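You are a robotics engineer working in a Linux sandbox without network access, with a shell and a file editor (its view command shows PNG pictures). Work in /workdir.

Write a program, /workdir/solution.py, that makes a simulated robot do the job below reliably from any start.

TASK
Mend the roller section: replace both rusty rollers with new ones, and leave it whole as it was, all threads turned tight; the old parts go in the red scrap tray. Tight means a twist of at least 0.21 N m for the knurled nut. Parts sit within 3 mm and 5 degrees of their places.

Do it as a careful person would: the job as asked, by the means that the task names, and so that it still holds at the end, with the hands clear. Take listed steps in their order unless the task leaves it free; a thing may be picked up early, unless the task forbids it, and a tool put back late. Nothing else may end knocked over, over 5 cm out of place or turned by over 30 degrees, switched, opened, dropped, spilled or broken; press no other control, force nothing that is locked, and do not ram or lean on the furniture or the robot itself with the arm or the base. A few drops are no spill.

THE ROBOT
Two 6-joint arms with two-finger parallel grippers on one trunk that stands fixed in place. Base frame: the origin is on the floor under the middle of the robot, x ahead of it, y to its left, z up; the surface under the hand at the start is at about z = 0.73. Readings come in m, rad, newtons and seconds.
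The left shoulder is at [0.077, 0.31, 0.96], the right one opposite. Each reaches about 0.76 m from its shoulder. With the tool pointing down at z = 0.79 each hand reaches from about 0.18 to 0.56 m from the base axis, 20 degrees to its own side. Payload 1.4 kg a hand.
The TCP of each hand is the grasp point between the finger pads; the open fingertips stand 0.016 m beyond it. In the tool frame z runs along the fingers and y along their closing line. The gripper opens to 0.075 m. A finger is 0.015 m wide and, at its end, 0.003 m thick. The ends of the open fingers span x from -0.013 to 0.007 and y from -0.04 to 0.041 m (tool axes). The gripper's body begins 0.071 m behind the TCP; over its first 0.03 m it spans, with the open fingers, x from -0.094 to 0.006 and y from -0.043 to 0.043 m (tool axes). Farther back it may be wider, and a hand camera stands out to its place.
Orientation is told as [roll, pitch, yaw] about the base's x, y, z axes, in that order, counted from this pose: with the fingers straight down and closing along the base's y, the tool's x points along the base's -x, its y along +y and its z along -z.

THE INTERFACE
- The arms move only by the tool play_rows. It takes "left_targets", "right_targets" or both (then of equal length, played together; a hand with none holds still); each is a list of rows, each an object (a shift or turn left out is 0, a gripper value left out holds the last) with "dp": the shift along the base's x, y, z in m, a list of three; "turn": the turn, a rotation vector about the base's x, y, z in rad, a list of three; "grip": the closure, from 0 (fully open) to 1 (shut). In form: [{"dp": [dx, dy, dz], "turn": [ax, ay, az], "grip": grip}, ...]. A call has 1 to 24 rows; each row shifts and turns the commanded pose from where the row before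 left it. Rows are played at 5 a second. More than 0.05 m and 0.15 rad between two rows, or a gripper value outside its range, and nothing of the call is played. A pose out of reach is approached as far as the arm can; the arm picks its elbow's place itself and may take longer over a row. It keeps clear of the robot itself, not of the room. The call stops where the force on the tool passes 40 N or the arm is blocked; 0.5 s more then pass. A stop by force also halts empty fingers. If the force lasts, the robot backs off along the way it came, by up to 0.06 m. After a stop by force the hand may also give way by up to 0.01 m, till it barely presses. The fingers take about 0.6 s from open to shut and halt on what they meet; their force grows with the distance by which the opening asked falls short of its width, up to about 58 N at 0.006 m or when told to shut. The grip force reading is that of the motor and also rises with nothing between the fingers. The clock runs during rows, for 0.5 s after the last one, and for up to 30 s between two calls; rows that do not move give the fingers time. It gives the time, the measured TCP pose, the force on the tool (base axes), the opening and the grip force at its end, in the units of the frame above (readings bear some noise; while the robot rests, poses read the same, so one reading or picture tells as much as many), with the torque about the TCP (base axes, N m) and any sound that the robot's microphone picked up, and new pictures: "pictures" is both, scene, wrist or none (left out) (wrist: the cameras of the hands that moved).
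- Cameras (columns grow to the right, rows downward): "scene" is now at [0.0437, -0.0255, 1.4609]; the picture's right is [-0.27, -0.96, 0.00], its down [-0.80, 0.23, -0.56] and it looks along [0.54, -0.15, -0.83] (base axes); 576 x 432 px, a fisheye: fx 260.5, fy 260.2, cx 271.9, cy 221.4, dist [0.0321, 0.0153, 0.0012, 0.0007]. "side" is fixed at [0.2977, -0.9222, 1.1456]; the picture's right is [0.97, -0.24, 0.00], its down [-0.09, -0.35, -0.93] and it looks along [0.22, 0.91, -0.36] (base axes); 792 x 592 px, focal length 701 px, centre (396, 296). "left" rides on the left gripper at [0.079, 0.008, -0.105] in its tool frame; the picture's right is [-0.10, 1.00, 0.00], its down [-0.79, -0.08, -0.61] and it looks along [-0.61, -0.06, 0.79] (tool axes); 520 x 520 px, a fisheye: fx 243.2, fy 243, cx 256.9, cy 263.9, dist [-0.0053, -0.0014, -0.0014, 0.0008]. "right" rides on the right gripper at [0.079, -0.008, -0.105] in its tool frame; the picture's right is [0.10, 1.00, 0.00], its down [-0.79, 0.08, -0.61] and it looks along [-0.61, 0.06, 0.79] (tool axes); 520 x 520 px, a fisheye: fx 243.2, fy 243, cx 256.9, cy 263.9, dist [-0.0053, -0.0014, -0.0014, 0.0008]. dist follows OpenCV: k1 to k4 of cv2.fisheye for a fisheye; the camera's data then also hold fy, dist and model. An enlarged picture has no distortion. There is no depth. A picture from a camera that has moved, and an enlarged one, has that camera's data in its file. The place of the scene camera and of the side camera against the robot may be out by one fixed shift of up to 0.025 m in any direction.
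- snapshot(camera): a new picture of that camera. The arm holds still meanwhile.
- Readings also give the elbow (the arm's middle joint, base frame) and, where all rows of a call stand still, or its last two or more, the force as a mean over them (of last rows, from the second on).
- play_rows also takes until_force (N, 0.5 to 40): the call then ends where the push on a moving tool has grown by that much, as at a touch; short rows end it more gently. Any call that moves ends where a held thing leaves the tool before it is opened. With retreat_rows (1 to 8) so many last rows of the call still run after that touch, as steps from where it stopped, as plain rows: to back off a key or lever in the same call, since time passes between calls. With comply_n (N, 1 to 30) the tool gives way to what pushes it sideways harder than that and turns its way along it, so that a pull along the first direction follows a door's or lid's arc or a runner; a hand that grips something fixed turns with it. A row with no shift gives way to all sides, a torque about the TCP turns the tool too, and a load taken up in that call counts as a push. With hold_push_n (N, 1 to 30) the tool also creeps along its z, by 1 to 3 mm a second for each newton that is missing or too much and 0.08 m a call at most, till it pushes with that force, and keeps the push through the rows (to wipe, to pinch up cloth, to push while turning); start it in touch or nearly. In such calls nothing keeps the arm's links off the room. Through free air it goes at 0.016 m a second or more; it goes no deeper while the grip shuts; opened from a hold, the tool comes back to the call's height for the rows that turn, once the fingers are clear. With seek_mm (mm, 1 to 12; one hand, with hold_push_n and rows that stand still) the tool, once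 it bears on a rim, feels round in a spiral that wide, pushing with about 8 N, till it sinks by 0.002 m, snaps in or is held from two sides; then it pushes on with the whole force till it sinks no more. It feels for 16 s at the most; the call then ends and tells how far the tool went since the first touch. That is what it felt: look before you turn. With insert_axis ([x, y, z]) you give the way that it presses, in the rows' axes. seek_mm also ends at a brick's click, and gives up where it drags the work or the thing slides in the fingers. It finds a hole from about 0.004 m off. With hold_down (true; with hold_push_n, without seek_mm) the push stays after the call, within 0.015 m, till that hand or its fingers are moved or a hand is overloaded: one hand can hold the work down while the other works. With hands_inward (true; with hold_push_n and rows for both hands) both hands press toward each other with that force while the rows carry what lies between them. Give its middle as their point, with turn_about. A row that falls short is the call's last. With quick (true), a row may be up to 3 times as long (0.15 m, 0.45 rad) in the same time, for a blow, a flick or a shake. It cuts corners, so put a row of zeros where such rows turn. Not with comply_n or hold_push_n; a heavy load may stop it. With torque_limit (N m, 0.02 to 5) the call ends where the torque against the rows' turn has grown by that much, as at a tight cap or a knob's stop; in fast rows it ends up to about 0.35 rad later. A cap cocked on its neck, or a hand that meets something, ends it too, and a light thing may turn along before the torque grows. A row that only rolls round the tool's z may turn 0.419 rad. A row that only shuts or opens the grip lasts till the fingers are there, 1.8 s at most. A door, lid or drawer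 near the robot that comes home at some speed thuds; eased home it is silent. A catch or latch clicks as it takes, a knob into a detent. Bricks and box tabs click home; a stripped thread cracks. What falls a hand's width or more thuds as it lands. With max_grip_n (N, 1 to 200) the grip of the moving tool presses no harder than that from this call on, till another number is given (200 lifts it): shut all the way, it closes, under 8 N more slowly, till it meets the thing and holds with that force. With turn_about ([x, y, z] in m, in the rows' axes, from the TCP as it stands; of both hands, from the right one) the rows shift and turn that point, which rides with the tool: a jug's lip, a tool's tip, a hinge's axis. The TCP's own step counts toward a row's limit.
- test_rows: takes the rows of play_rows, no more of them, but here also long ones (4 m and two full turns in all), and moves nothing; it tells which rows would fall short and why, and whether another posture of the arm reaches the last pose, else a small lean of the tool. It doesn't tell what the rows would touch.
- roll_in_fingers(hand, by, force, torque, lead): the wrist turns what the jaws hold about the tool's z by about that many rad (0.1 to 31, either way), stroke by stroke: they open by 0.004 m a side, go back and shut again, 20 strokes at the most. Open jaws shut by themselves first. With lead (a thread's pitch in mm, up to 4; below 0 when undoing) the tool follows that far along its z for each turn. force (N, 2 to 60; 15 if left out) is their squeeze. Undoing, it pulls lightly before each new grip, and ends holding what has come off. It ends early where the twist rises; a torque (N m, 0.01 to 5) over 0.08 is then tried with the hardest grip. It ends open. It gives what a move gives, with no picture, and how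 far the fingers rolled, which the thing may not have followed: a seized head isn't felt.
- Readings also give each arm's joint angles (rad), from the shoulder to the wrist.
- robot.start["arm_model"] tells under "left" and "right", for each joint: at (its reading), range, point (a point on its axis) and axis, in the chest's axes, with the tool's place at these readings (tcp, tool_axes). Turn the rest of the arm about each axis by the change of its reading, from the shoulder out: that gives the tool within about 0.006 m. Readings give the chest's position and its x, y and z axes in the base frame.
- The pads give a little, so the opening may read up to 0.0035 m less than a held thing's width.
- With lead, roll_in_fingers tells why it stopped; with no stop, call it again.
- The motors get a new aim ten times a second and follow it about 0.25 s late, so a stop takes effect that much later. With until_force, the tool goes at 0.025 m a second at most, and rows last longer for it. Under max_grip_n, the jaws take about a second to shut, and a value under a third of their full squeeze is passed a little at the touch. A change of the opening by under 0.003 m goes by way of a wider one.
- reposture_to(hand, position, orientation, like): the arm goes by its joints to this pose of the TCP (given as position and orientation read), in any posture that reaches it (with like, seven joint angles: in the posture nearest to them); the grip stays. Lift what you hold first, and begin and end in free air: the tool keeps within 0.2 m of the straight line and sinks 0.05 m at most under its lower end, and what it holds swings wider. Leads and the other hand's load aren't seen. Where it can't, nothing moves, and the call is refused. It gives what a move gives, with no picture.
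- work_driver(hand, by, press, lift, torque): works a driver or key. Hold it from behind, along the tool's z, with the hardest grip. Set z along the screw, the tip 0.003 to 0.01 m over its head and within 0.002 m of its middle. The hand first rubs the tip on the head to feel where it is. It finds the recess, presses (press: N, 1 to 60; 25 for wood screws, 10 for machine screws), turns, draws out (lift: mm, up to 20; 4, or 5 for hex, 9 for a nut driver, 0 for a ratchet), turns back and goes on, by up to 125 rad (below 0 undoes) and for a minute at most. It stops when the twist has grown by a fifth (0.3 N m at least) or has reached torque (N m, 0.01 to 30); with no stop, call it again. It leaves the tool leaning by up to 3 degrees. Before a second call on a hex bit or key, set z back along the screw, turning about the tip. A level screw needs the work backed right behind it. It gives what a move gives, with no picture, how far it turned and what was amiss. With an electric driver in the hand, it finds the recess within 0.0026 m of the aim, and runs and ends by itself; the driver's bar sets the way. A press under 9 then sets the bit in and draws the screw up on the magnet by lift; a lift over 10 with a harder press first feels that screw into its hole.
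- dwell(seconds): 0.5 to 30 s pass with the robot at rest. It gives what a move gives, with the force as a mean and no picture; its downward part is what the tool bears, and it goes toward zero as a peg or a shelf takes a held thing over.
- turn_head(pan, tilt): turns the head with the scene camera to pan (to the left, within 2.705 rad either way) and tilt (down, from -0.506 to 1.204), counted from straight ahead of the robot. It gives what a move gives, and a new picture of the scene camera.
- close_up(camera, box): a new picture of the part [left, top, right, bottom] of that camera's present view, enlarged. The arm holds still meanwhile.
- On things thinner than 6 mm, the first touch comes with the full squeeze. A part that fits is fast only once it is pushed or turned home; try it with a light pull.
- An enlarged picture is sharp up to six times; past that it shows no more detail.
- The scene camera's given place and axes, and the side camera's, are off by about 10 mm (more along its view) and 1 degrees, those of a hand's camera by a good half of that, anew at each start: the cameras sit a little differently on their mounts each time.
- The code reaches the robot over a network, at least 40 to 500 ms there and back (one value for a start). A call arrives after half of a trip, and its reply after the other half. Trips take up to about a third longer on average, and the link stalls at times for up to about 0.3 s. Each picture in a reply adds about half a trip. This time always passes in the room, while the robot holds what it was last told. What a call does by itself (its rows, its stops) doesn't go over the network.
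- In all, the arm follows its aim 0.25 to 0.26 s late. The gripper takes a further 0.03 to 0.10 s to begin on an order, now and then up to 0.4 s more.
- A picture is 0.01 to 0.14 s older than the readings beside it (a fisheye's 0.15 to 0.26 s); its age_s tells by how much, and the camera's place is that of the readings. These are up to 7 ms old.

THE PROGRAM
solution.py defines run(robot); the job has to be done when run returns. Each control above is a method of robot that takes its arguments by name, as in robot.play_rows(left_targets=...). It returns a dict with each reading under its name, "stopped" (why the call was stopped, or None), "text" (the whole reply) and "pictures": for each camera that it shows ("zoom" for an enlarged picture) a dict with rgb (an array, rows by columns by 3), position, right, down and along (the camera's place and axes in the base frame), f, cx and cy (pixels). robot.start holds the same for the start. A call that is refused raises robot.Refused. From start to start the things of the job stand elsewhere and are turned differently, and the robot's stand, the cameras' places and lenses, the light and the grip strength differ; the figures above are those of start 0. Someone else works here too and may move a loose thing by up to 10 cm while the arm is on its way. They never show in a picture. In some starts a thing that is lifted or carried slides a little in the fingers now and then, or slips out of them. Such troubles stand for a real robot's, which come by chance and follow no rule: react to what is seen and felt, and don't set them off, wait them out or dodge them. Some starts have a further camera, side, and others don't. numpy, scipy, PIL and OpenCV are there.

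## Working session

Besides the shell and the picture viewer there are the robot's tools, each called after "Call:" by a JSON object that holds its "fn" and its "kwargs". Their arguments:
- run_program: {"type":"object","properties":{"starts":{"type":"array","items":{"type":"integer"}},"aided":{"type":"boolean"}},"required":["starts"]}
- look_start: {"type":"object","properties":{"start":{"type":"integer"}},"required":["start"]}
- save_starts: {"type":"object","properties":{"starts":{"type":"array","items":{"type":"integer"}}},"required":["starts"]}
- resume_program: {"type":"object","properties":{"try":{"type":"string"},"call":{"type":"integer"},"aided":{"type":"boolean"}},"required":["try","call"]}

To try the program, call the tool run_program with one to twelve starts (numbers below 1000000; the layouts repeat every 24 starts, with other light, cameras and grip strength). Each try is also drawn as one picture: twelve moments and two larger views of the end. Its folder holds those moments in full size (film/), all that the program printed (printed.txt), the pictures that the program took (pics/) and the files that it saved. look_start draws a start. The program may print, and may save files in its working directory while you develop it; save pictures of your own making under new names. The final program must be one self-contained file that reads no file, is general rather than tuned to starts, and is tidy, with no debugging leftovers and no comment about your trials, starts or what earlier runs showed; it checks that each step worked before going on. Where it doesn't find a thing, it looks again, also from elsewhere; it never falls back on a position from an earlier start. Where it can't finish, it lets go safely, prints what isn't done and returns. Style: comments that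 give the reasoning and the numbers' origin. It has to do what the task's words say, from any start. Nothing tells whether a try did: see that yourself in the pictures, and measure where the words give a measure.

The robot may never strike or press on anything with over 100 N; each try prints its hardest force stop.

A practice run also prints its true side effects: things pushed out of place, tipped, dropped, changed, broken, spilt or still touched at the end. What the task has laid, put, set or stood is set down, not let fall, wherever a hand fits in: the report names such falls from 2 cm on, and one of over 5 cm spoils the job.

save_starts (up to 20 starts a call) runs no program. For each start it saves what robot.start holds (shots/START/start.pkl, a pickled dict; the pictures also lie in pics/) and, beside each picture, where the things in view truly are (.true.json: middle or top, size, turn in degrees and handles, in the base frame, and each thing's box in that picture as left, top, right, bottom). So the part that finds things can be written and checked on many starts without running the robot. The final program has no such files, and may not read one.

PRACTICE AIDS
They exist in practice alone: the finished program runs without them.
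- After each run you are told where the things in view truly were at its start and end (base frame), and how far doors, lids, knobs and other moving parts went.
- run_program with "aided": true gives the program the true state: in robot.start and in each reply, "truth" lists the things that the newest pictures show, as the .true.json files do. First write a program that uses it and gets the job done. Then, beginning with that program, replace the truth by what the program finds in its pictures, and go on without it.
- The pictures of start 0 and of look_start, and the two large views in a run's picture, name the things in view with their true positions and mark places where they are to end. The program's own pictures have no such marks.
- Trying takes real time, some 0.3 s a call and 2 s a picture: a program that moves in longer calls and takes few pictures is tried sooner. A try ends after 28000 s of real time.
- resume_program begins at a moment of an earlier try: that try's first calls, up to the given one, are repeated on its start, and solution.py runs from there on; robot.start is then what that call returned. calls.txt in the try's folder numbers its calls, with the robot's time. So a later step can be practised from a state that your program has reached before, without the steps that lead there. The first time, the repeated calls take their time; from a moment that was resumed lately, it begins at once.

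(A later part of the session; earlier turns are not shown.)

```bash
cd /workdir; cat src/p10_geom.py src/p20_fit.py
```

```text
import functools

import cv2
import numpy as np
from scipy.spatial import ConvexHull
from scipy.spatial.transform import Rotation

X, Y, Z = np.eye(3)
DOWN = np.diag([-1.0, 1.0, -1.0])


def rot(vector):
    return Rotation.from_rotvec(vector).as_matrix()


def rotvec(matrix):
    return Rotation.from_matrix(matrix).as_rotvec()


def pose(position=(0, 0, 0), axes=None):
    """A rigid placement as a 4 x 4 matrix."""
    T = np.eye(4)
    T[:3, 3] = position
    if axes is not None:
        T[:3, :3] = axes
    return T


def turned(vector):
    return pose(axes=rot(vector))


def inv(T):
    return pose(-T[:3, :3].T @ T[:3, 3], T[:3, :3].T)


def apply(T, points):
    return np.asarray(points) @ T[:3, :3].T + T[:3, 3]


def unit(v):
    return v / np.maximum(np.linalg.norm(v, axis=-1, keepdims=True), 1e-12)


def moved(T, twist, about=None):
    """T shifted by twist[:3] and turned by twist[3:] about a point (its own origin if none is given)."""
    about = T[:3, 3] if about is None else np.asarray(about)
    R = rot(twist[3:])
    return pose(about + twist[:3] + R @ (T[:3, 3] - about), R @ T[:3, :3])


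def between(A, B):
    """The twist that takes A to B."""
    return np.r_[B[:3, 3] - A[:3, 3], rotvec(B[:3, :3] @ A[:3, :3].T)]


def wrap(angle, period=2 * np.pi):
    return (angle + period / 2) % period - period / 2


def heading(v):
    return np.arctan2(v[1], v[0])


def tool_axes(yaw, lean=0.0):
    """The tool pointing down, leant so that its tip is ahead of the wrist, then turned about the vertical."""
    return rot(Z * yaw) @ rot(-Y * lean) @ DOWN


class View:
    """A picture with its lens. T places the camera in the base frame."""

    def __init__(self, picture):
        self.rgb = np.asarray(picture["rgb"], np.float32)
        axes = np.column_stack([picture[k] for k in ("right", "down", "along")])
        self.T = pose(picture["position"], Rotation.from_matrix(axes).as_matrix())
        self.f = np.array([picture["f"], picture.get("fy", picture["f"])], float)
        self.c = np.array([picture["cx"], picture["cy"]], float)
        self.dist = np.asarray(picture["dist"], float) if picture.get("model") == "fisheye" else None

    def bend(self, angle):
        a2 = angle * angle
        k = self.dist
        return angle * (1 + a2 * (k[0] + a2 * (k[1] + a2 * (k[2] + a2 * k[3]))))

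    def project(self, points):
        p = (np.asarray(points) - self.T[:3, 3]) @ self.T[:3, :3]
        if self.dist is None:
            return p[..., :2] / np.maximum(p[..., 2:], 1e-6) * self.f + self.c
        r = np.maximum(np.hypot(p[..., 0], p[..., 1]), 1e-9)
        return p[..., :2] * (self.bend(np.arctan2(r, p[..., 2])) / r)[..., None] * self.f + self.c

    def rays(self, pixels):
        m = (np.asarray(pixels, float) - self.c) / self.f
        if self.dist is None:
            return unit(np.concatenate([m, np.ones_like(m[..., :1])], -1)) @ self.T[:3, :3].T
        r = np.maximum(np.linalg.norm(m, axis=-1, keepdims=True), 1e-9)
        angle = r.copy()
        for _ in range(6):
            angle *= r / self.bend(angle)
        return np.concatenate([m / r * np.sin(angle), np.cos(angle)], -1) @ self.T[:3, :3].T

    def on_level(self, pixels, z):
        d = self.rays(pixels)
        return self.T[:3, 3] + d * ((z - self.T[2, 3]) / d[..., 2:])

    def shows(self, pixels, margin=3):
        h, w = self.rgb.shape[:2]
        u, v = pixels[..., 0], pixels[..., 1]
        inside = (u > margin) & (u < w - 1 - margin) & (v > margin) & (v < h - 1 - margin)
        if self.dist is not None:
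            # The picture's round border lies about half its width from the centre.
            inside &= np.linalg.norm(pixels - self.c, axis=-1) < 0.505 * w - margin
        return inside

    def sample(self, pixels, image=None):
        """Colours at an n x m x 2 array of places."""
        return cv2.remap(self.rgb if image is None else image, pixels.astype(np.float32), None, cv2.INTER_LINEAR,
                         borderMode=cv2.BORDER_REPLICATE)


class Block:
    """A convex solid, given by its corners."""

    def __init__(self, corners, stuff, traced=True):
        self.corners = np.asarray(corners, float)
        self.stuff, self.traced = stuff, traced
        planes = ConvexHull(self.corners).equations
        self.planes = planes[np.unique(planes.round(5), axis=0, return_index=True)[1]]
        on = np.abs(self.corners @ self.planes[:, :3].T + self.planes[:, 3]) < 1e-6
        self.edges = [(i, j, on[i] & on[j]) for i in range(len(on)) for j in range(i) if (on[i] & on[j]).sum() > 1]

    def hit(self, eye, rays):
        height = self.planes[:, :3] @ eye + self.planes[:, 3]
        slope = rays @ self.planes[:, :3].T
        t = -height / np.where(np.abs(slope) < 1e-12, 1e-12, slope)
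        enter = np.where(slope < 0, t, -np.inf).max(1)
        leave = np.where(slope < 0, np.inf, t).min(1)
        return np.where((enter < leave) & (enter > 0), enter, np.inf)

    def distance(self, points):
        """Never more than the true distance, and below zero inside."""
        return (points @ self.planes[:, :3].T + self.planes[:, 3]).max(1)

    def outline(self, eye, pitch):
        """Pieces of the edges that face the eye, as (points, tangents), one point for each `pitch` radians."""
        facing = self.planes[:, :3] @ eye + self.planes[:, 3] > 0
        return [stretch(self.corners[i], self.corners[j], eye, pitch) for i, j, faces in self.edges
                if (faces & facing).any()]


class Drum:
    """A round solid from a to b."""

    def __init__(self, a, b, radius, stuff, traced=True):
        self.a, self.b, self.radius = np.asarray(a, float), np.asarray(b, float), radius
        self.stuff, self.traced = stuff, traced
        self.length = np.linalg.norm(self.b - self.a)
        self.axis = (self.b - self.a) / self.length
        self.corners = np.array([end + side * radius * np.sqrt(1 - self.axis ** 2)
                                 for end in (self.a, self.b) for side in (-1, 1)])

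    def distance(self, points):
        along = (points - self.a) @ self.axis
        across = np.linalg.norm(points - self.a - along[:, None] * self.axis, axis=1) - self.radius
        beyond = np.abs(along - self.length / 2) - self.length / 2
        return np.where((across > 0) & (beyond > 0), np.hypot(across, beyond), np.maximum(across, beyond))

    def hit(self, eye, rays):
        e = eye - self.a
        e_along, r_along = e @ self.axis, rays @ self.axis
        e_across, r_across = e - e_along * self.axis, rays - r_along[:, None] * self.axis
        a = np.maximum((r_across ** 2).sum(1), 1e-12)
        b = r_across @ e_across
        square = b * b - a * (e_across @ e_across - self.radius ** 2)
        root = np.sqrt(np.maximum(square, 0))
        r_along = np.where(np.abs(r_along) < 1e-12, 1e-12, r_along)
        t0, t1 = -e_along / r_along, (self.length - e_along) / r_along
        enter = np.maximum((-b - root) / a, np.minimum(t0, t1))
        leave = np.minimum((-b + root) / a, np.maximum(t0, t1))
        return np.where((square > 0) & (enter < leave) & (enter > 0), enter, np.inf)

    def outline(self, eye, pitch):
        e = eye - self.a
        across = e - (e @ self.axis) * self.axis
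        e1 = unit(across + 1e-9)
        e2 = np.cross(self.axis, e1)
        pieces = []
        for end in (self.a, self.b):
            count = int(np.clip(2 * np.pi * self.radius / np.linalg.norm(eye - end) / pitch, 12, 160))
            angle = (np.arange(count)[:, None] + 0.5) * 2 * np.pi / count
            pieces.append((end + self.radius * (np.cos(angle) * e1 + np.sin(angle) * e2),
                           np.cos(angle) * e2 - np.sin(angle) * e1))
        cos = self.radius / max(np.linalg.norm(across), 1e-9)
        if cos < 1 and self.length > 0.001:
            for side in (-1, 1):
                out = self.radius * (cos * e1 + side * np.sqrt(1 - cos * cos) * e2)
                pieces.append(stretch(self.a + out, self.b + out, eye, pitch))
        return pieces


def stretch(a, b, eye, pitch):
    angle = np.arccos(np.clip(unit(a - eye) @ unit(b - eye), -1, 1))
    count = max(1, int(angle / pitch))
    share = (np.arange(count)[:, None] + 0.5) / count
    return a + share * (b - a), np.tile(unit(b - a), (count, 1))


def box(xs, ys, zs, stuff, traced=True):
    return Block([(x, y, z) for x in xs for y in ys for z in zs], stuff, traced)


class Body:
    """Solids that move as one; T places them in the base frame."""

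    def __init__(self, solids, T):
        self.solids, self.T = solids, T
        corners = np.vstack([solid.corners for solid in solids])
        self.low, self.high = corners.min(0), corners.max(0)

    def at(self, T):
        return Body(self.solids, T)


def clearance(poses, balls, bodies, horizon=0.03):
    """For each pose, the least gap between the balls (x, y, z, radius) that it carries and the bodies."""
    points = (np.einsum("nij,bj->nbi", poses[:, :3, :3], balls[:, :3]) + poses[:, None, :3, 3]).reshape(-1, 3)
    radii = np.tile(balls[:, 3], len(poses))
    gaps = np.full(len(points), horizon)
    for body in bodies:
        local = apply(inv(body.T), points)
        near = np.flatnonzero(np.maximum(body.low - local, local - body.high).max(1) < radii + horizon)
        for solid in body.solids if len(near) else ():
            gaps[near] = np.minimum(gaps[near], solid.distance(local[near]) - radii[near])
    return gaps.reshape(len(poses), len(balls)).min(1)


# Typical colours of what the cameras see. Only their hue tells one edge from another, since light and exposure
# vary; "dark" things are told by brightness, and bare steel mirrors anything, so it only has to differ.
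TABLE, YELLOW, RUST, BLUE, STEEL, DARK, RED, HOLE, HAND, MIRROR = range(10)
COLOURS = np.array([(105, 150, 135), (230, 215, 80), (150, 85, 60), (40, 80, 170), (150, 152, 152), (40, 42, 48),
                    (200, 45, 45), (60, 50, 20), (35, 35, 33), (115, 140, 130)], float)


def edge_colour(a, b):
    """The direction in colour space of a step from stuff a to stuff b; zero where any step will do."""
    step = COLOURS[b] - COLOURS[a]
    dark = {a, b} & {DARK, HOLE, HAND}
    if dark and not {a, b} & {BLUE, RUST}:
        return unit(step)
    if {a, b} <= {TABLE, STEEL, MIRROR}:
        return np.zeros(3)
    return unit(step - step.mean())


EDGE_COLOURS = np.array([[edge_colour(a, b) for b in range(10)] for a in range(10)])


def cast(eye, rays, bodies):
    """For each ray: the distance to the first solid, its stuff, and the index of its body (-1 for the table)."""
    depth = np.full(len(rays), np.inf)
    stuff = np.full(len(rays), TABLE)
    owner = np.full(len(rays), -1)
    for index, body in enumerate(bodies):
        local_eye, local_rays = apply(inv(body.T), eye), rays @ body.T[:3, :3]
        ends = (np.array([body.low - 1e-4, body.high + 1e-4])[:, None] - local_eye) / (local_rays + 1e-12)
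        near = np.flatnonzero(ends.min(0).max(1) < ends.max(0).min(1))
        for solid in body.solids if len(near) else ():
            t = solid.hit(local_eye, local_rays[near])
            first = t < depth[near]
            depth[near[first]], stuff[near[first]], owner[near[first]] = t[first], solid.stuff, index
    return depth, stuff, owner


class Outline:
    """Points on those edges of the `traced` bodies that a view should show, and how they move in the picture
    when the bodies move by a twist about the point `about`."""

    def __init__(self, view, traced, others, about, spacing=3.5):
        eye = view.T[:3, 3]
        points, tangents = [], []
        for body in traced:
            local_eye = apply(inv(body.T), eye)
            for solid in body.solids:
                if solid.traced:
                    for p, t in solid.outline(local_eye, spacing / view.f[0]):
                        points.append(apply(body.T, p))
                        tangents.append(t @ body.T[:3, :3].T)
        points, tangents = np.vstack(points), np.vstack(tangents)
        keep = view.shows(view.project(points), 5) & ((points - eye) @ view.T[:3, 2] > 0.01)
        points, tangents = points[keep], tangents[keep]
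        pixels = view.project(points)
        along = unit(view.project(points + 1e-5 * tangents) - pixels)
        normals = np.column_stack([-along[:, 1], along[:, 0]])
        n = len(points)
        rays = np.vstack([unit(points - eye), view.rays(pixels - 1.5 * normals), view.rays(pixels + 1.5 * normals)])
        depth, stuff, owner = cast(eye, rays, list(traced) + list(others))
        reach = np.linalg.norm(points - eye, axis=1)
        before, after = stuff[n:2 * n], stuff[2 * n:]
        keep = depth[:n] > reach - 0.0006
        for side in (slice(n, 2 * n), slice(2 * n, None)):
            keep &= (owner[side] < len(traced)) | (depth[side] > reach - 0.002)
        # Within one stuff only a step in depth on bright steel gives an edge that can be counted on.
        gap = np.abs(np.minimum(depth[n:2 * n], 9) - np.minimum(depth[2 * n:], 9))
        keep &= (before != after) | ((before == STEEL) & (gap > 0.008))
        keep &= ~(np.isin(before, (DARK, HAND)) & np.isin(after, (DARK, HAND)))
        self.points, self.pixels, self.normals = points[keep], pixels[keep], normals[keep]
        self.stuffs = np.column_stack([before, after])[keep]
        self.colours = EDGE_COLOURS[before[keep], after[keep]]
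        self.free = ~self.colours.any(1)
        steps = [np.broadcast_to(a, self.points.shape) for a in (X, Y, Z)]
        steps += [np.cross(a, self.points - about) for a in (X, Y, Z)]
        self.flow = np.stack([(view.project(self.points + 1e-5 * s) - self.pixels) / 1e-5 for s in steps], -1)
        self.slopes = np.einsum("ni,nik->nk", self.normals, self.flow)
        # Edges of a known colour are the surer ones. And since the sides of a long thing fit even if it has slid
        # along itself, the few edges that run across it count up to as much as all the rest.
        across = (self.slopes[:, :3] @ traced[0].T[:3, 0]) ** 2
        across = np.minimum(across * len(across) / (across.sum() + 1e-9), 8)
        self.counts = np.where(self.free, 0.4, 1) * (1 + across)

    def __len__(self):
        return len(self.points)

    def strength(self, gradient):
        """How much a colour gradient (n x m x 3) looks like the edge expected at each point."""
        size = np.linalg.norm(gradient, axis=-1)
        agree = np.einsum("nmc,nc->nm", gradient, self.colours)
        return np.where(self.free[:, None], 0.5 * size, np.maximum(agree, 0)), size


def search(view, outline, root, rng):
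    """The best of many twists drawn from a prior (`root` is a square root of its covariance). The picture is
    blurred at first and sharpened as the draws close in on the best ones."""
    pick = np.linspace(0, len(outline) - 1, min(len(outline), 260)).astype(int)
    pixels, normals, flow = outline.pixels[pick], outline.normals[pick], outline.flow[pick] @ root
    colours, free = outline.colours[pick], outline.free[pick]
    spread = np.sqrt((flow ** 2).sum((1, 2)).mean())
    draws = rng.normal(size=(1500, root.shape[1]))
    draws[0] = 0
    blur = np.clip(spread / 4, 1.0, 6.0)
    width = 1.0
    for _ in range(5):
        image = cv2.GaussianBlur(view.rgb, (0, 0), blur)
        places = pixels[:, None] + np.einsum("nik,hk->nhi", flow, draws)
        offset = (blur + 0.5) * normals[:, None]
        step = view.sample(places + offset, image) - view.sample(places - offset, image)
        value = np.where(free[:, None], 0.3 * np.linalg.norm(step, axis=-1), np.einsum("nhc,nc->nh", step, colours))
        score = np.average(np.tanh(value / 35), 0, outline.counts[pick]) - 0.004 * (draws ** 2).sum(1)
        best = draws[np.argsort(-score)[:20]]
        width *= 0.5
        draws = np.vstack([best, best[rng.integers(0, 20, 500)] + width * rng.normal(size=(500, root.shape[1]))])
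        blur = max(1.0, 0.65 * blur)
    return root @ best[0]


def match(view, outline, reach):
    """Offsets along the normals to the nearest good edges, their weights (zero where there is none), and how much
    brighter their near sides are than their far sides."""
    offsets = np.arange(-reach - 1.5, reach + 1.6, 0.5)
    along = np.column_stack([outline.normals[:, 1], -outline.normals[:, 0]])
    line = outline.pixels[:, None] + offsets[None, :, None] * outline.normals[:, None]
    profile = sum(view.sample(line + side * along[:, None]) for side in (-1, 0, 1)) / 3
    strength, size = outline.strength((profile[:, 4:] - profile[:, :-4]) / 2)
    offsets = offsets[2:-2]
    peak = (size[:, 1:-1] >= size[:, :-2]) & (size[:, 1:-1] > size[:, 2:])
    merit = peak * np.tanh(strength[:, 1:-1] / 12) * np.exp(-0.5 * (offsets[1:-1] / (0.7 * reach)) ** 2)
    k = merit.argmax(1) + 1
    rows = np.arange(len(k))
    low, mid, high = size[rows, k - 1], size[rows, k], size[rows, k + 1]
    found = offsets[k] + 0.25 * (low - high) / np.minimum(low - 2 * mid + high, -1e-6)
    weight = np.tanh(strength[rows, k] / 12) * (merit.max(1) > 0.12)
    sides = np.array([profile[rows, k + 2 + np.clip(side, -k - 2, len(offsets) + 1 - k)] for side in (-5, 5)])
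    light = np.log(sides @ (0.3, 0.6, 0.1) + 10) + 0.5 * np.clip((np.median(sides, -1) - 215) / 30, 0, 1)
    return np.where(weight > 0, found, 0), weight, light[0] - light[1]


def fit(view, traced, others, about, root, twist=None):
    """Moves the `traced` bodies as one until their edges lie on those of the picture, from a first twist or else
    from a search. Returns the motion, the share of the expected edges that were found there, and the information
    that the picture gave on the twist. The bodies themselves are left as they were."""

    def outline_at(twist):
        motion = moved(np.eye(4), twist, about)
        return Outline(view, [b.at(motion @ b.T) for b in traced], others, about + twist[:3])

    lost = np.eye(4), 0.0, np.zeros((6, 6))
    if twist is None:
        outline = outline_at(np.zeros(6))
        if len(outline) < 12:
            return lost
        twist = search(view, outline, root, np.random.default_rng(0))
    state = np.r_[np.linalg.lstsq(root, twist, rcond=None)[0], 0]
    for reach in (5, 3, 2.5, 2):
        outline = outline_at(twist)
        if len(outline) < 12:
            return lost
        found, weight, glare = match(view, outline, reach)
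        # Bright areas bleed into dark ones, by 0.1 to 0.4 pixels for each unit of glare. Left out, that would make
        # a bright thing seem nearer than it is, so it is fitted as well.
        found -= (0.25 + 0.15 * state[-1]) * glare
        slopes, A = (np.column_stack([part, 0.15 * glare]) for part in (outline.slopes, outline.slopes @ root))
        step = np.zeros(len(state))
        for scale in (reach / 2, reach / 3, reach / 4, reach / 5):
            # Neighbouring points err alike, so each counts as if it were good to 1.5 pixels only.
            w = weight / (1 + ((found - A @ step) / scale) ** 2) ** 2 / 1.5 ** 2
            step = np.linalg.solve((A.T * w) @ A + np.eye(len(state)), (A.T * w) @ found - state)
        state = state + step
        twist = root @ state[:-1]
    share = np.average((weight > 0.25) & (np.abs(found - A @ step) < 1.0), weights=outline.counts)
    both = (slopes.T * w) @ slopes
    return moved(np.eye(4), twist, about), share, both[:6, :6] - np.outer(both[6, :6], both[6, :6]) / (both[6, 6] + 1)


def spread(shift, turn, T=np.eye(4)):
    """The root of a prior with these standard deviations along and about the axes of T (m, degrees)."""
    sizes = np.r_[np.broadcast_to(shift, 3), np.radians(np.broadcast_to(turn, 3))]
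    return np.kron(np.eye(2), T[:3, :3]) * sizes
```

```bash
cd /workdir; cat src/p15_parts.py src/p17_grip.py src/p25_find.py
```

```text
# Sizes in m, measured in enlarged pictures of the hand cameras. The section's own axes are u along the rollers
# and away from the robot, v along the bars and z up from the table. A bar or roller lies along its own x.
TABLE_Z = 0.73
RAIL_U = 0.093
RAIL_TOP = 0.05
SLOT_V = (-0.105, -0.035, 0.035, 0.105)
AXLE_Z = 0.044
PIN_V = 0.145
PIN_TOP = 0.06
STUD_TOP = 0.08
BAR_HEIGHT = 0.018
KNOB_Z = 0.014
ROLLER_SEATS = [pose((0, v, AXLE_Z)) for v in SLOT_V]
BAR_SEATS = [pose((u, 0, RAIL_TOP + BAR_HEIGHT / 2), rot(Z * np.pi / 2)) for u in (-RAIL_U, RAIL_U)]
NUT_SEATS = [pose((u, 0, RAIL_TOP + BAR_HEIGHT + KNOB_Z)) for u in (-RAIL_U, RAIL_U)]


def frame_solids():
    """The rails' tops shine, while their upright faces mirror the table and show no edge against it."""
    solids = [box((-0.085, 0.085), (side * 0.1215, side * 0.16), (0, 0.004), STEEL) for side in (-1, 1)]
    cuts = [-0.16] + [v + side * 0.007 for v in SLOT_V for side in (-1, 1)] + [0.16]
    for u in (-RAIL_U, RAIL_U):
        us = u - 0.008, u + 0.008
        solids.append(box(us, (-0.16, 0.16), (0, RAIL_TOP - 0.0003), MIRROR, False))
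        solids += [box(us, vs, (RAIL_TOP - 0.0003, RAIL_TOP), STEEL) for vs in zip(cuts[::2], cuts[1::2])]
        solids.append(Drum((u, 0, RAIL_TOP), (u, 0, STUD_TOP), 0.004, MIRROR, False))
        solids += [Drum((u, v, RAIL_TOP), (u, v, PIN_TOP), 0.003, MIRROR, False) for v in (-PIN_V, PIN_V)]
    return solids


def bar_solids():
    top = BAR_HEIGHT / 2
    return [box((-0.16, 0.16), (-0.008, 0.008), (-top, top), YELLOW)] + [
        Drum((x, 0, top - 0.001), (x, 0, top + 0.0001), radius, HOLE)
        for x, radius in ((-PIN_V, 0.0033), (0, 0.005), (PIN_V, 0.0033))]


def nut_solids():
    """The nut's origin is the middle of its knob; a brass collar lies under that."""
    return [Drum(-0.007 * Z, 0.007 * Z, 0.015, DARK), Drum(-KNOB_Z * Z, -0.007 * Z, 0.0075, MIRROR, False)]


def roller_solids(rusty):
    return [Drum(-0.078 * X, 0.078 * X, 0.02, RUST if rusty else STEEL),
            Drum(-0.0825 * X, 0.0825 * X, 0.0195, DARK if rusty else BLUE), Drum(-0.1 * X, 0.1 * X, 0.005, STEEL)]


def tray_solids():
    walls = [box((side * 0.119, side * 0.123), (-0.078, 0.078), (0, 0.045), RED) for side in (-1, 1)]
    walls += [box((-0.123, 0.123), (side * 0.074, side * 0.078), (0, 0.045), RED) for side in (-1, 1)]
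    return walls + [box((-0.123, 0.123), (-0.078, 0.078), (0, 0.003), RED, False)]


def cradle_solids():
    return [box((-0.07, 0.07), (-0.075, 0.075), (0, 0.018), DARK)]


def leaflet_solids():
    """An A3 sheet on a stand that leans back by 27 degrees; its origin is the middle of its front edge."""
    return [Block([(x, y, z) for x, z in ((0, 0), (0.135, 0.265), (0.19, 0)) for y in (-0.21, 0.21)], MIRROR, False)]


# A finger is a wedge with these cross sections in the tool frame: z, its two bounds in x, and its thickness.
FINGER = np.array([(0.016, -0.008, 0.0047, 0.0031), (-0.0135, -0.0293, 0.0063, 0.0071),
                   (-0.05, -0.0525, 0.0073, 0.0211)])
FULL_OPENING = 0.075
ROOM = Body([box((-1, 2), (-2, 2), (TABLE_Z - 0.1, TABLE_Z), TABLE, False),
             box((-0.1, 0.16), (-0.45, 0.45), (0.8, 0.895), DARK, False)], np.eye(4))


def hand_solids(width):
    solids = [box((-0.096, 0.008), (-0.045 - width / 4, 0.045 + width / 4), (-0.2, -0.064), HAND, False)]
    for side in (-1, 1):
        solids.append(box((-0.06, 0.008), (side * width / 2, side * (width / 2 + 0.025)), (-0.064, -0.0502), HAND, False))
        for pair in zip(FINGER, FINGER[1:]):
            solids.append(Block([(x, side * (width / 2 + y), z) for z, x0, x1, thick in pair
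                                 for x in (x0, x1) for y in (0.0004, thick)], HAND))
    return solids


def hand_balls(width):
    """Balls that fill the fingers, the gripper's body, the wrist and the camera on its stalk."""
    balls = []
    for z in (0.0145, 0.009, 0.002, -0.006, -0.015, -0.026, -0.038, -0.05):
        x0, x1, thick = (np.interp(-z, -FINGER[:, 0], FINGER[:, k]) for k in (1, 2, 3))
        r = thick / 2
        balls += [(x, side * (width / 2 + r), z, r) for side in (-1, 1) for x in np.linspace(x0 + r, x1 - r, 3)]
    balls += [(x, y, -0.086, 0.017) for x in np.linspace(-0.079, -0.009, 3) for y in np.linspace(-0.036, 0.036, 3)]
    balls += [(-0.044, 0, z, 0.045) for z in (-0.12, -0.17, -0.23)]
    balls += [(0.083, 0, -0.111, 0.021), (0.055, 0, -0.118, 0.012), (0.025, 0, -0.122, 0.012)]
    return np.array(balls)


def hold(pitch, reach, offset=0.0, tilt=0.0, yaw=0.0):
    """The tool in a thing's axes. The fingertips pass the thing's x axis by `reach` at `offset` from its middle,
    and the tool leans along that axis by `pitch` and across it by `tilt` (degrees)."""
    pitch, tilt, yaw = np.radians([pitch, tilt, yaw])
    # The pad's middle lies 3 mm beside the tool's axis.
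    return pose(offset * X, rot(X * tilt) @ tool_axes(yaw, pitch)) @ pose((0.003, 0, reach - FINGER[0, 0]))


class Grip:
    """How a sort of thing is held: its `holds` with a cost for each, the turns that leave it `alike`, its `size`
    between the fingers and their `opening` around it, its weight (N), the `lift` that takes it clear of its
    seat, how far it may `slide` in the hand (m, degrees; tool axes), and balls that fill it."""

    def __init__(self, solids, holds, alike, size, opening, weight, lift, slide, balls):
        poses, costs = (np.array(column) for column in zip(*holds))
        clear = clearance(poses, hand_balls(opening), [Body(solids, np.eye(4))]) > 0.004
        self.holds, self.costs, self.alike = poses[clear], costs[clear], np.array(alike)
        self.size, self.opening, self.weight, self.lift, self.slide = size, opening, weight, lift, slide
        self.balls = np.array(balls)
        self.span = np.max(self.balls[:, 0] + self.balls[:, 3])

    def fits(self, width):
        """Whether shut fingers at this width hold such a thing; the pads give, so it reads up to 3.5 mm too thin."""
        return -0.0045 < width - self.size < 0.004


# An upright hold in the middle is the surest; a leaning one, or one off the middle, only adds reach.
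NUT_GRIP = Grip(nut_solids(), [(hold(lean, 0.007), (lean / 30) ** 2) for lean in (0, 10, 20, 28, 35, 42, 47)],
                [turned(Z * a) for a in np.radians(np.arange(0, 360, 15))],
                0.03, 0.052, 0.4, 0.016, ((0.003, 0, 0.002), (0, 3, 0)), [(0, 0, 0, 0.016)])
BAR_GRIP = Grip(bar_solids(),
                [(hold(pitch, 0.006 - abs(pitch) / 8000 - abs(tilt) / 4000, offset, tilt, yaw),
                  (pitch / 25) ** 2 + (tilt / 5) ** 2 + (offset / 0.04) ** 2)
                 for pitch in (-28, -20, -12, 0, 12, 24, 32, 38) for tilt in range(-18, 19, 3)
                 for offset in (-0.04, 0, 0.04) for yaw in (0, 180)],
                [np.eye(4)], 0.016, 0.036, 2.5, 0.042, ((0.006, 0, 0.003), (4, 4, 0)),
                [(x, 0, 0, 0.01) for x in np.linspace(-0.15, 0.15, 21)])
ROLLER_GRIP = Grip(roller_solids(False),
                   [(hold(pitch, reach, offset), (pitch / 35) ** 2 + (offset / 0.04) ** 2 + (0.011 - reach) / 0.008)
                    for pitch in (-25, -12, 0, 15, 30, 40, 48) for reach in (0.0065, 0.011)
                    for offset in np.linspace(-0.066, 0.066, 7)],
                   [turned(X * a) @ turned(Z * b) for a in np.radians([0, -12, 12, -24, 24, -36, 36]) for b in (0, np.pi)],
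                   0.04, 0.052, 2.5, 0.045, ((0.008, 0, 0.004), (0, 5, 0)),
                   [(x, 0, 0, 0.02) for x in np.linspace(-0.066, 0.066, 9)] + [(x, 0, 0, 0.006) for x in (-0.094, 0.094)])


@functools.lru_cache(6)
def colour_classes(view):
    """For each stuff, how much each pixel looks like it (0 to 1). Colours are taken against the green mat's,
    which cancels the camera's cast and exposure; the bounds are the ranges that the stuffs then cover."""
    log = np.log(view.rgb + 8)
    image = np.dstack([log[..., 0] - log[..., 1], log[..., 2] - log[..., 1], log.mean(-1)])
    # The mat is the greenest of the colours that cover much of the table in front of the robot.
    zone = np.mgrid[0.15:0.8:0.008, -0.7:0.8:0.008, TABLE_Z:1].reshape(3, -1).T
    pixels = view.project(zone)
    seen = view.sample(pixels[None], image)[0][view.shows(pixels) & ((zone - view.T[:3, 3]) @ view.T[:3, 2] > 0)]
    seen = np.vstack([seen[seen[:, 2] > 4.2], (-0.23, -0.03, 4.9)])
    counts, reds, blues = np.histogram2d(*seen.T[:2], (32, 20), ((-0.54, 0.1), (-0.2, 0.2)))
    counts = cv2.blur(counts, (3, 3))
    peaks = np.argwhere((counts == cv2.dilate(counts, np.ones((5, 5)))) & (counts >= 0.2 * counts.max()))
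    i, j = min(peaks, key=sum)
    mat = seen[np.abs(seen[:, :2] - (reds[i] + 0.01, blues[j] + 0.01)).max(1) < 0.05]
    red, blue, light = np.moveaxis(image - np.median(mat, 0).astype(np.float32), -1, 0)

    def within(a, low, high):
        return np.clip(0.5 + np.minimum(a - low, high - a) / 0.05, 0, 1)

    # In strong light the top of a bar is burnt out to white.
    burnt = (view.rgb[..., :2] > np.maximum(0.97 * view.rgb[..., :2].max((0, 1)), 225)).all(-1)
    return {TABLE: within(red, -0.09, 0.09) * within(blue, -0.09, 0.08),
            YELLOW: np.maximum(within(red, 0.14, 0.47) * within(blue, -9, -0.13), np.float32(0.8) * burnt),
            RUST: within(red, 0.46, 0.8) * within(blue, -0.5, -0.06),
            BLUE: within(red, -9, 0.05) * within(blue, 0.22, 9),
            STEEL: within(red, 0.08, 0.42) * within(blue, -0.15, 0.2) * within(light + 4 * (0.1 - blue), -0.25, 9),
            DARK: within(red, 0.05, 0.36) * within(blue + 0.12 * (light < -0.55), 0.07, 0.42) * within(light, -9, -0.12),
            RED: within(red - 2 * np.clip(-blue, -0.1, 0.1), 0.72, 9) * within(blue, -0.3, 0.3)}


class TopView:
    """A square of the level z as the views show it, later views over earlier ones. Each stuff's map runs from -1
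    (not that) to 1, and is 0 where the level is out of sight or behind one of the `known` bodies."""

    def __init__(self, views, z, centre, half, known=()):
        self.cell, self.z = max(0.002, half / 160), z
        steps = np.arange(-half, half, self.cell)
        self.points = np.stack(np.broadcast_arrays(centre[0] + steps, centre[1] + steps[:, None], z), -1)
        self.maps = {}
        for view in views:
            pixels = view.project(self.points)
            seen = view.shows(pixels) & ((self.points - view.T[:3, 3]) @ view.T[:3, 2] > 0.01)
            for stuff, image in colour_classes(view).items():
                self.maps[stuff] = np.where(seen, 2 * view.sample(pixels, image) - 1, self.maps.get(stuff, 0))
        eye = views[0].T[:3, 3]
        hidden = cast(eye, unit(self.points.reshape(-1, 3) - eye), known)[2].reshape(self.points.shape[:2]) >= 0
        hidden = cv2.dilate(hidden.astype(np.uint8), np.ones((3, 3))) > 0
        self.maps = {stuff: np.where(hidden, 0, m).astype(np.float32) for stuff, m in self.maps.items()}

    def matches(self, pattern, turns, count):
        """The best few places for a pattern of (stuff, weight, xs, ys) rectangles, as (score, pose)."""
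        size = int(max(np.hypot(np.abs(xs).max(), np.abs(ys).max()) for _, _, xs, ys in pattern) / self.cell) + 2
        gx, gy = np.meshgrid(*[np.arange(-size, size + 1) * self.cell] * 2)
        scores = []
        for yaw in turns:
            x, y = gx * np.cos(yaw) + gy * np.sin(yaw), gy * np.cos(yaw) - gx * np.sin(yaw)
            kernels = {}
            for stuff, weight, xs, ys in pattern:
                inside = (x >= min(xs)) & (x <= max(xs)) & (y >= min(ys)) & (y <= max(ys))
                kernels[stuff] = kernels.get(stuff, 0) + weight * inside / max(inside.sum(), 1)
            scores.append(sum(cv2.filter2D(self.maps[stuff], -1, kernel, borderType=cv2.BORDER_CONSTANT)
                              for stuff, kernel in kernels.items()))
        score, best = np.max(scores, 0), np.argmax(scores, 0)
        found = []
        for _ in range(count):
            i = np.unravel_index(score.argmax(), score.shape)
            T = pose(self.points[i], rot(Z * turns[best[i]]))
            found.append((score[i], T))
            score[np.all(np.abs(apply(inv(T), self.points)[..., :2]) < (0.6 * size * self.cell, 0.03), -1)] = -9
        return found


def patch(stuff, x, y, gap):
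    """A rectangle of one stuff with half sizes x and y, and other stuff around it from `gap` on."""
    return [(stuff, 0.5, (-x, x), (-y, y))] + [
        part for s in (-1, 1) for part in ((stuff, -0.18, (-x, x), (s * (y + gap), s * (y + gap + 0.012))),
                                           (stuff, -0.07, (s * (x + gap), s * (x + gap + 0.02)), (-y, y)))]


HALF_TURN = np.radians(np.arange(0, 180, 4))
FRAME_PATTERN = [(RUST, 0.3, (-0.07, 0.07), (-0.125, 0.125))] + [
    part for u in (-RAIL_U, RAIL_U) for part in ((YELLOW, 0.5, (u - 0.008, u + 0.008), (-0.16, 0.16)),
                                                 (YELLOW, -0.1, (u - 0.01, u + 0.01), (0.165, 0.2)),
                                                 (YELLOW, -0.1, (u - 0.01, u + 0.01), (-0.2, -0.165)))]
LEAFLET_PATTERN = [(TABLE, -0.4, (0, 0.03), (-0.21, 0.21)), (TABLE, 0.3, (-0.025, 0), (-0.21, 0.21)),
                   (TABLE, 0.15, (0, 0.03), (0.22, 0.26)), (TABLE, 0.15, (0, 0.03), (-0.26, -0.22))]


class Kind:
    """A sort of thing: its solids, its origin's height when it lies on the table, the level and pattern by which
    a top view shows it, how far (m, degrees; in its own axes) it may be from such a match, and how it is held or
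    by how much its `bed` raises what lies in it."""

    def __init__(self, name, solids, rest, level, pattern, doubt, grip=None, turns=HALF_TURN, bed=0.0):
        self.name, self.solids, self.rest, self.level = name, solids, rest, level
        self.pattern, self.doubt, self.grip, self.turns, self.bed = pattern, doubt, grip, turns, bed


ON_STUD = (0.0006, 0.0006, 0.003), (0.5, 0.5, 0)
ROLLER_DOUBT = (0.007, 0.004, 0.005), (0, 3, 3)
NEW_ROLLER_PATTERN = patch(STEEL, 0.076, 0.015, 0.009) + [(BLUE, -0.4, (-0.06, 0.06), (-0.015, 0.015))] + [
    (BLUE, 0.2, (s * 0.072, s * 0.098), (-0.018, 0.018)) for s in (-1, 1)]
NUT = Kind("nut", nut_solids(), KNOB_Z, 0.016, patch(DARK, 0.011, 0.011, 0.013),
           ((0.004, 0.004, 0.002), (1, 1, 0)), NUT_GRIP, [0.0])
BAR = Kind("bar", bar_solids(), BAR_HEIGHT / 2, 0.014, patch(YELLOW, 0.158, 0.008, 0.012),
           ((0.007, 0.004, 0.002), (0.5, 0.5, 2)), BAR_GRIP)
OLD_ROLLER = Kind("rusty roller", roller_solids(True), 0.02, 0.024, patch(RUST, 0.078, 0.018, 0.006), ROLLER_DOUBT,
                  ROLLER_GRIP)
NEW_ROLLER = Kind("new roller", roller_solids(False), 0.02, 0.026, NEW_ROLLER_PATTERN, ROLLER_DOUBT, ROLLER_GRIP)
TRAY = Kind("scrap tray", tray_solids(), 0, 0.025, patch(RED, 0.123, 0.078, 0.012),
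            ((0.008, 0.008, 0.0005), (0.3, 0.3, 3)), bed=0.003)
CRADLE = Kind("cradle", cradle_solids(), 0, 0.014, patch(DARK, 0.07, 0.075, 0.008),
              ((0.007, 0.007, 0.002), (0.5, 0.5, 4)), bed=0.008)


class Thing(Body):
    """A loose thing. It is `seated` while it is a part of the section, and `lost` while its place is unknown;
    a part's `home` is its pose in the whole section."""

    def __init__(self, kind, T, seated=False, lost=False):
        super().__init__(kind.solids, T)
        self.kind, self.seated, self.lost, self.home = kind, seated, lost, None


def showing(view, thing, others):
    """Of 400 places within a thing's bounds, the pixels at which the view should show its main stuff."""
    points = apply(thing.T, thing.low + np.random.default_rng(0).random((400, 3)) * (thing.high - thing.low))
    pixels = view.project(points)
    _, stuff, owner = cast(view.T[:3, 3], unit(points - view.T[:3, 3]), [thing, *others])
    return pixels[(owner == 0) & (stuff == thing.solids[0].stuff) & view.shows(pixels)]


def colour_share(view, thing, others):
    """The share of what the view should show of a thing that has its main colour; 0 if it shows too little."""
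    pixels = showing(view, thing, others)
    return view.sample(pixels[None], colour_classes(view)[thing.solids[0].stuff]).mean() if len(pixels) > 25 else 0.0


def refine(view, thing, others, doubt=None):
    """The thing's pose fitted to the view near where it is believed to be, and the share of its edges found
    there, which is 0 if it isn't there. The prior also allows for some error in the camera's place."""
    root = spread(*doubt, thing.T) if doubt else np.hstack([spread(*thing.kind.doubt, thing.T),
                                                            spread((0.003, 0.003, 0.0005), 0)[:, :3]])
    motion, share, _ = fit(view, [thing], others, thing.T[:3, 3], root)
    T = motion @ thing.T
    return T, share if share > 0.45 and colour_share(view, thing.at(T), others) > 0.45 else 0.0


def hunt(views, kind, known, beneath, centre, half, mat):
    """Where the views show a thing of this kind on the mat around a place, apart from the `known` bodies and
    maybe on those `beneath`; None unless a candidate's edges bear it out or its colours are beyond doubt."""
    top = TopView(views, TABLE_Z + kind.level, centre, half, known)
    best = 0.92, None
    for score, T in top.matches(kind.pattern, kind.turns, 4):
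        seeing = [view for view in views if view.shows(view.project(T[:3, 3]), 5)]
        if score < 0.2 or not seeing or not mat.holds(T[:3, 3]):
            continue
        beds = [b.kind.bed for b in beneath if np.all(np.abs(apply(inv(b.T), T[:3, 3])[:2]) < b.high[:2] - 0.01)]
        T[2, 3] = TABLE_Z + kind.rest + max(beds, default=0) * (kind.grip is not None)
        view = max(seeing, key=lambda v: v.f[0] * v.shows(v.project(apply(T, kind.solids[0].corners))).mean())
        fitted, share = refine(view, Thing(kind, T), known + beneath)
        if share:
            # The distance is the least sure part of a fit, and nothing sinks into what it lies on.
            ray = fitted[:3, 3] - view.T[:3, 3]
            T = pose(ray * max(0, T[2, 3] - fitted[2, 3]) / ray[2]) @ fitted
        if score + share > best[0]:
            best = score + share, T
    return best[1]


class Mat:
    """The green mat that the work lies on: its outline, and how far each place on it is from unknown things."""

    def __init__(self, views, centre, half):
        self.views, self.centre, self.half = views, centre, half
        top = TopView(views, TABLE_Z, centre, half)
        self.cell, self.points = top.cell, top.points
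        green = cv2.morphologyEx((top.maps[TABLE] > 0).astype(np.uint8), cv2.MORPH_OPEN, np.ones((3, 3)))
        _, labels, stats, _ = cv2.connectedComponentsWithStats(green)
        main = 1 + np.argmax(stats[1:, cv2.CC_STAT_AREA]) if len(stats) > 1 else 0
        self.hull = ConvexHull(self.points[labels == main][:, :2]).equations
        self.survey([])

    def holds(self, points):
        return (points[..., :2] @ self.hull[:, :2].T + self.hull[:, 2]).max(-1) < 0

    def survey(self, known):
        """What `known` bodies hide counts as free, since they are kept clear of by their own shapes."""
        seen = TopView(self.views, TABLE_Z, self.centre, self.half, known).maps[TABLE]
        free = cv2.morphologyEx((seen >= 0).astype(np.uint8), cv2.MORPH_CLOSE, np.ones((4, 4))) * self.holds(self.points)
        self.space = cv2.distanceTransform(free.astype(np.uint8), cv2.DIST_L2, 5) * self.cell

    def room(self, points):
        cells = np.round((points[..., :2] - self.points[0, 0, :2]) / self.cell).astype(int).clip(0, len(self.space) - 1)
        return self.space[cells[..., 1], cells[..., 0]]
```

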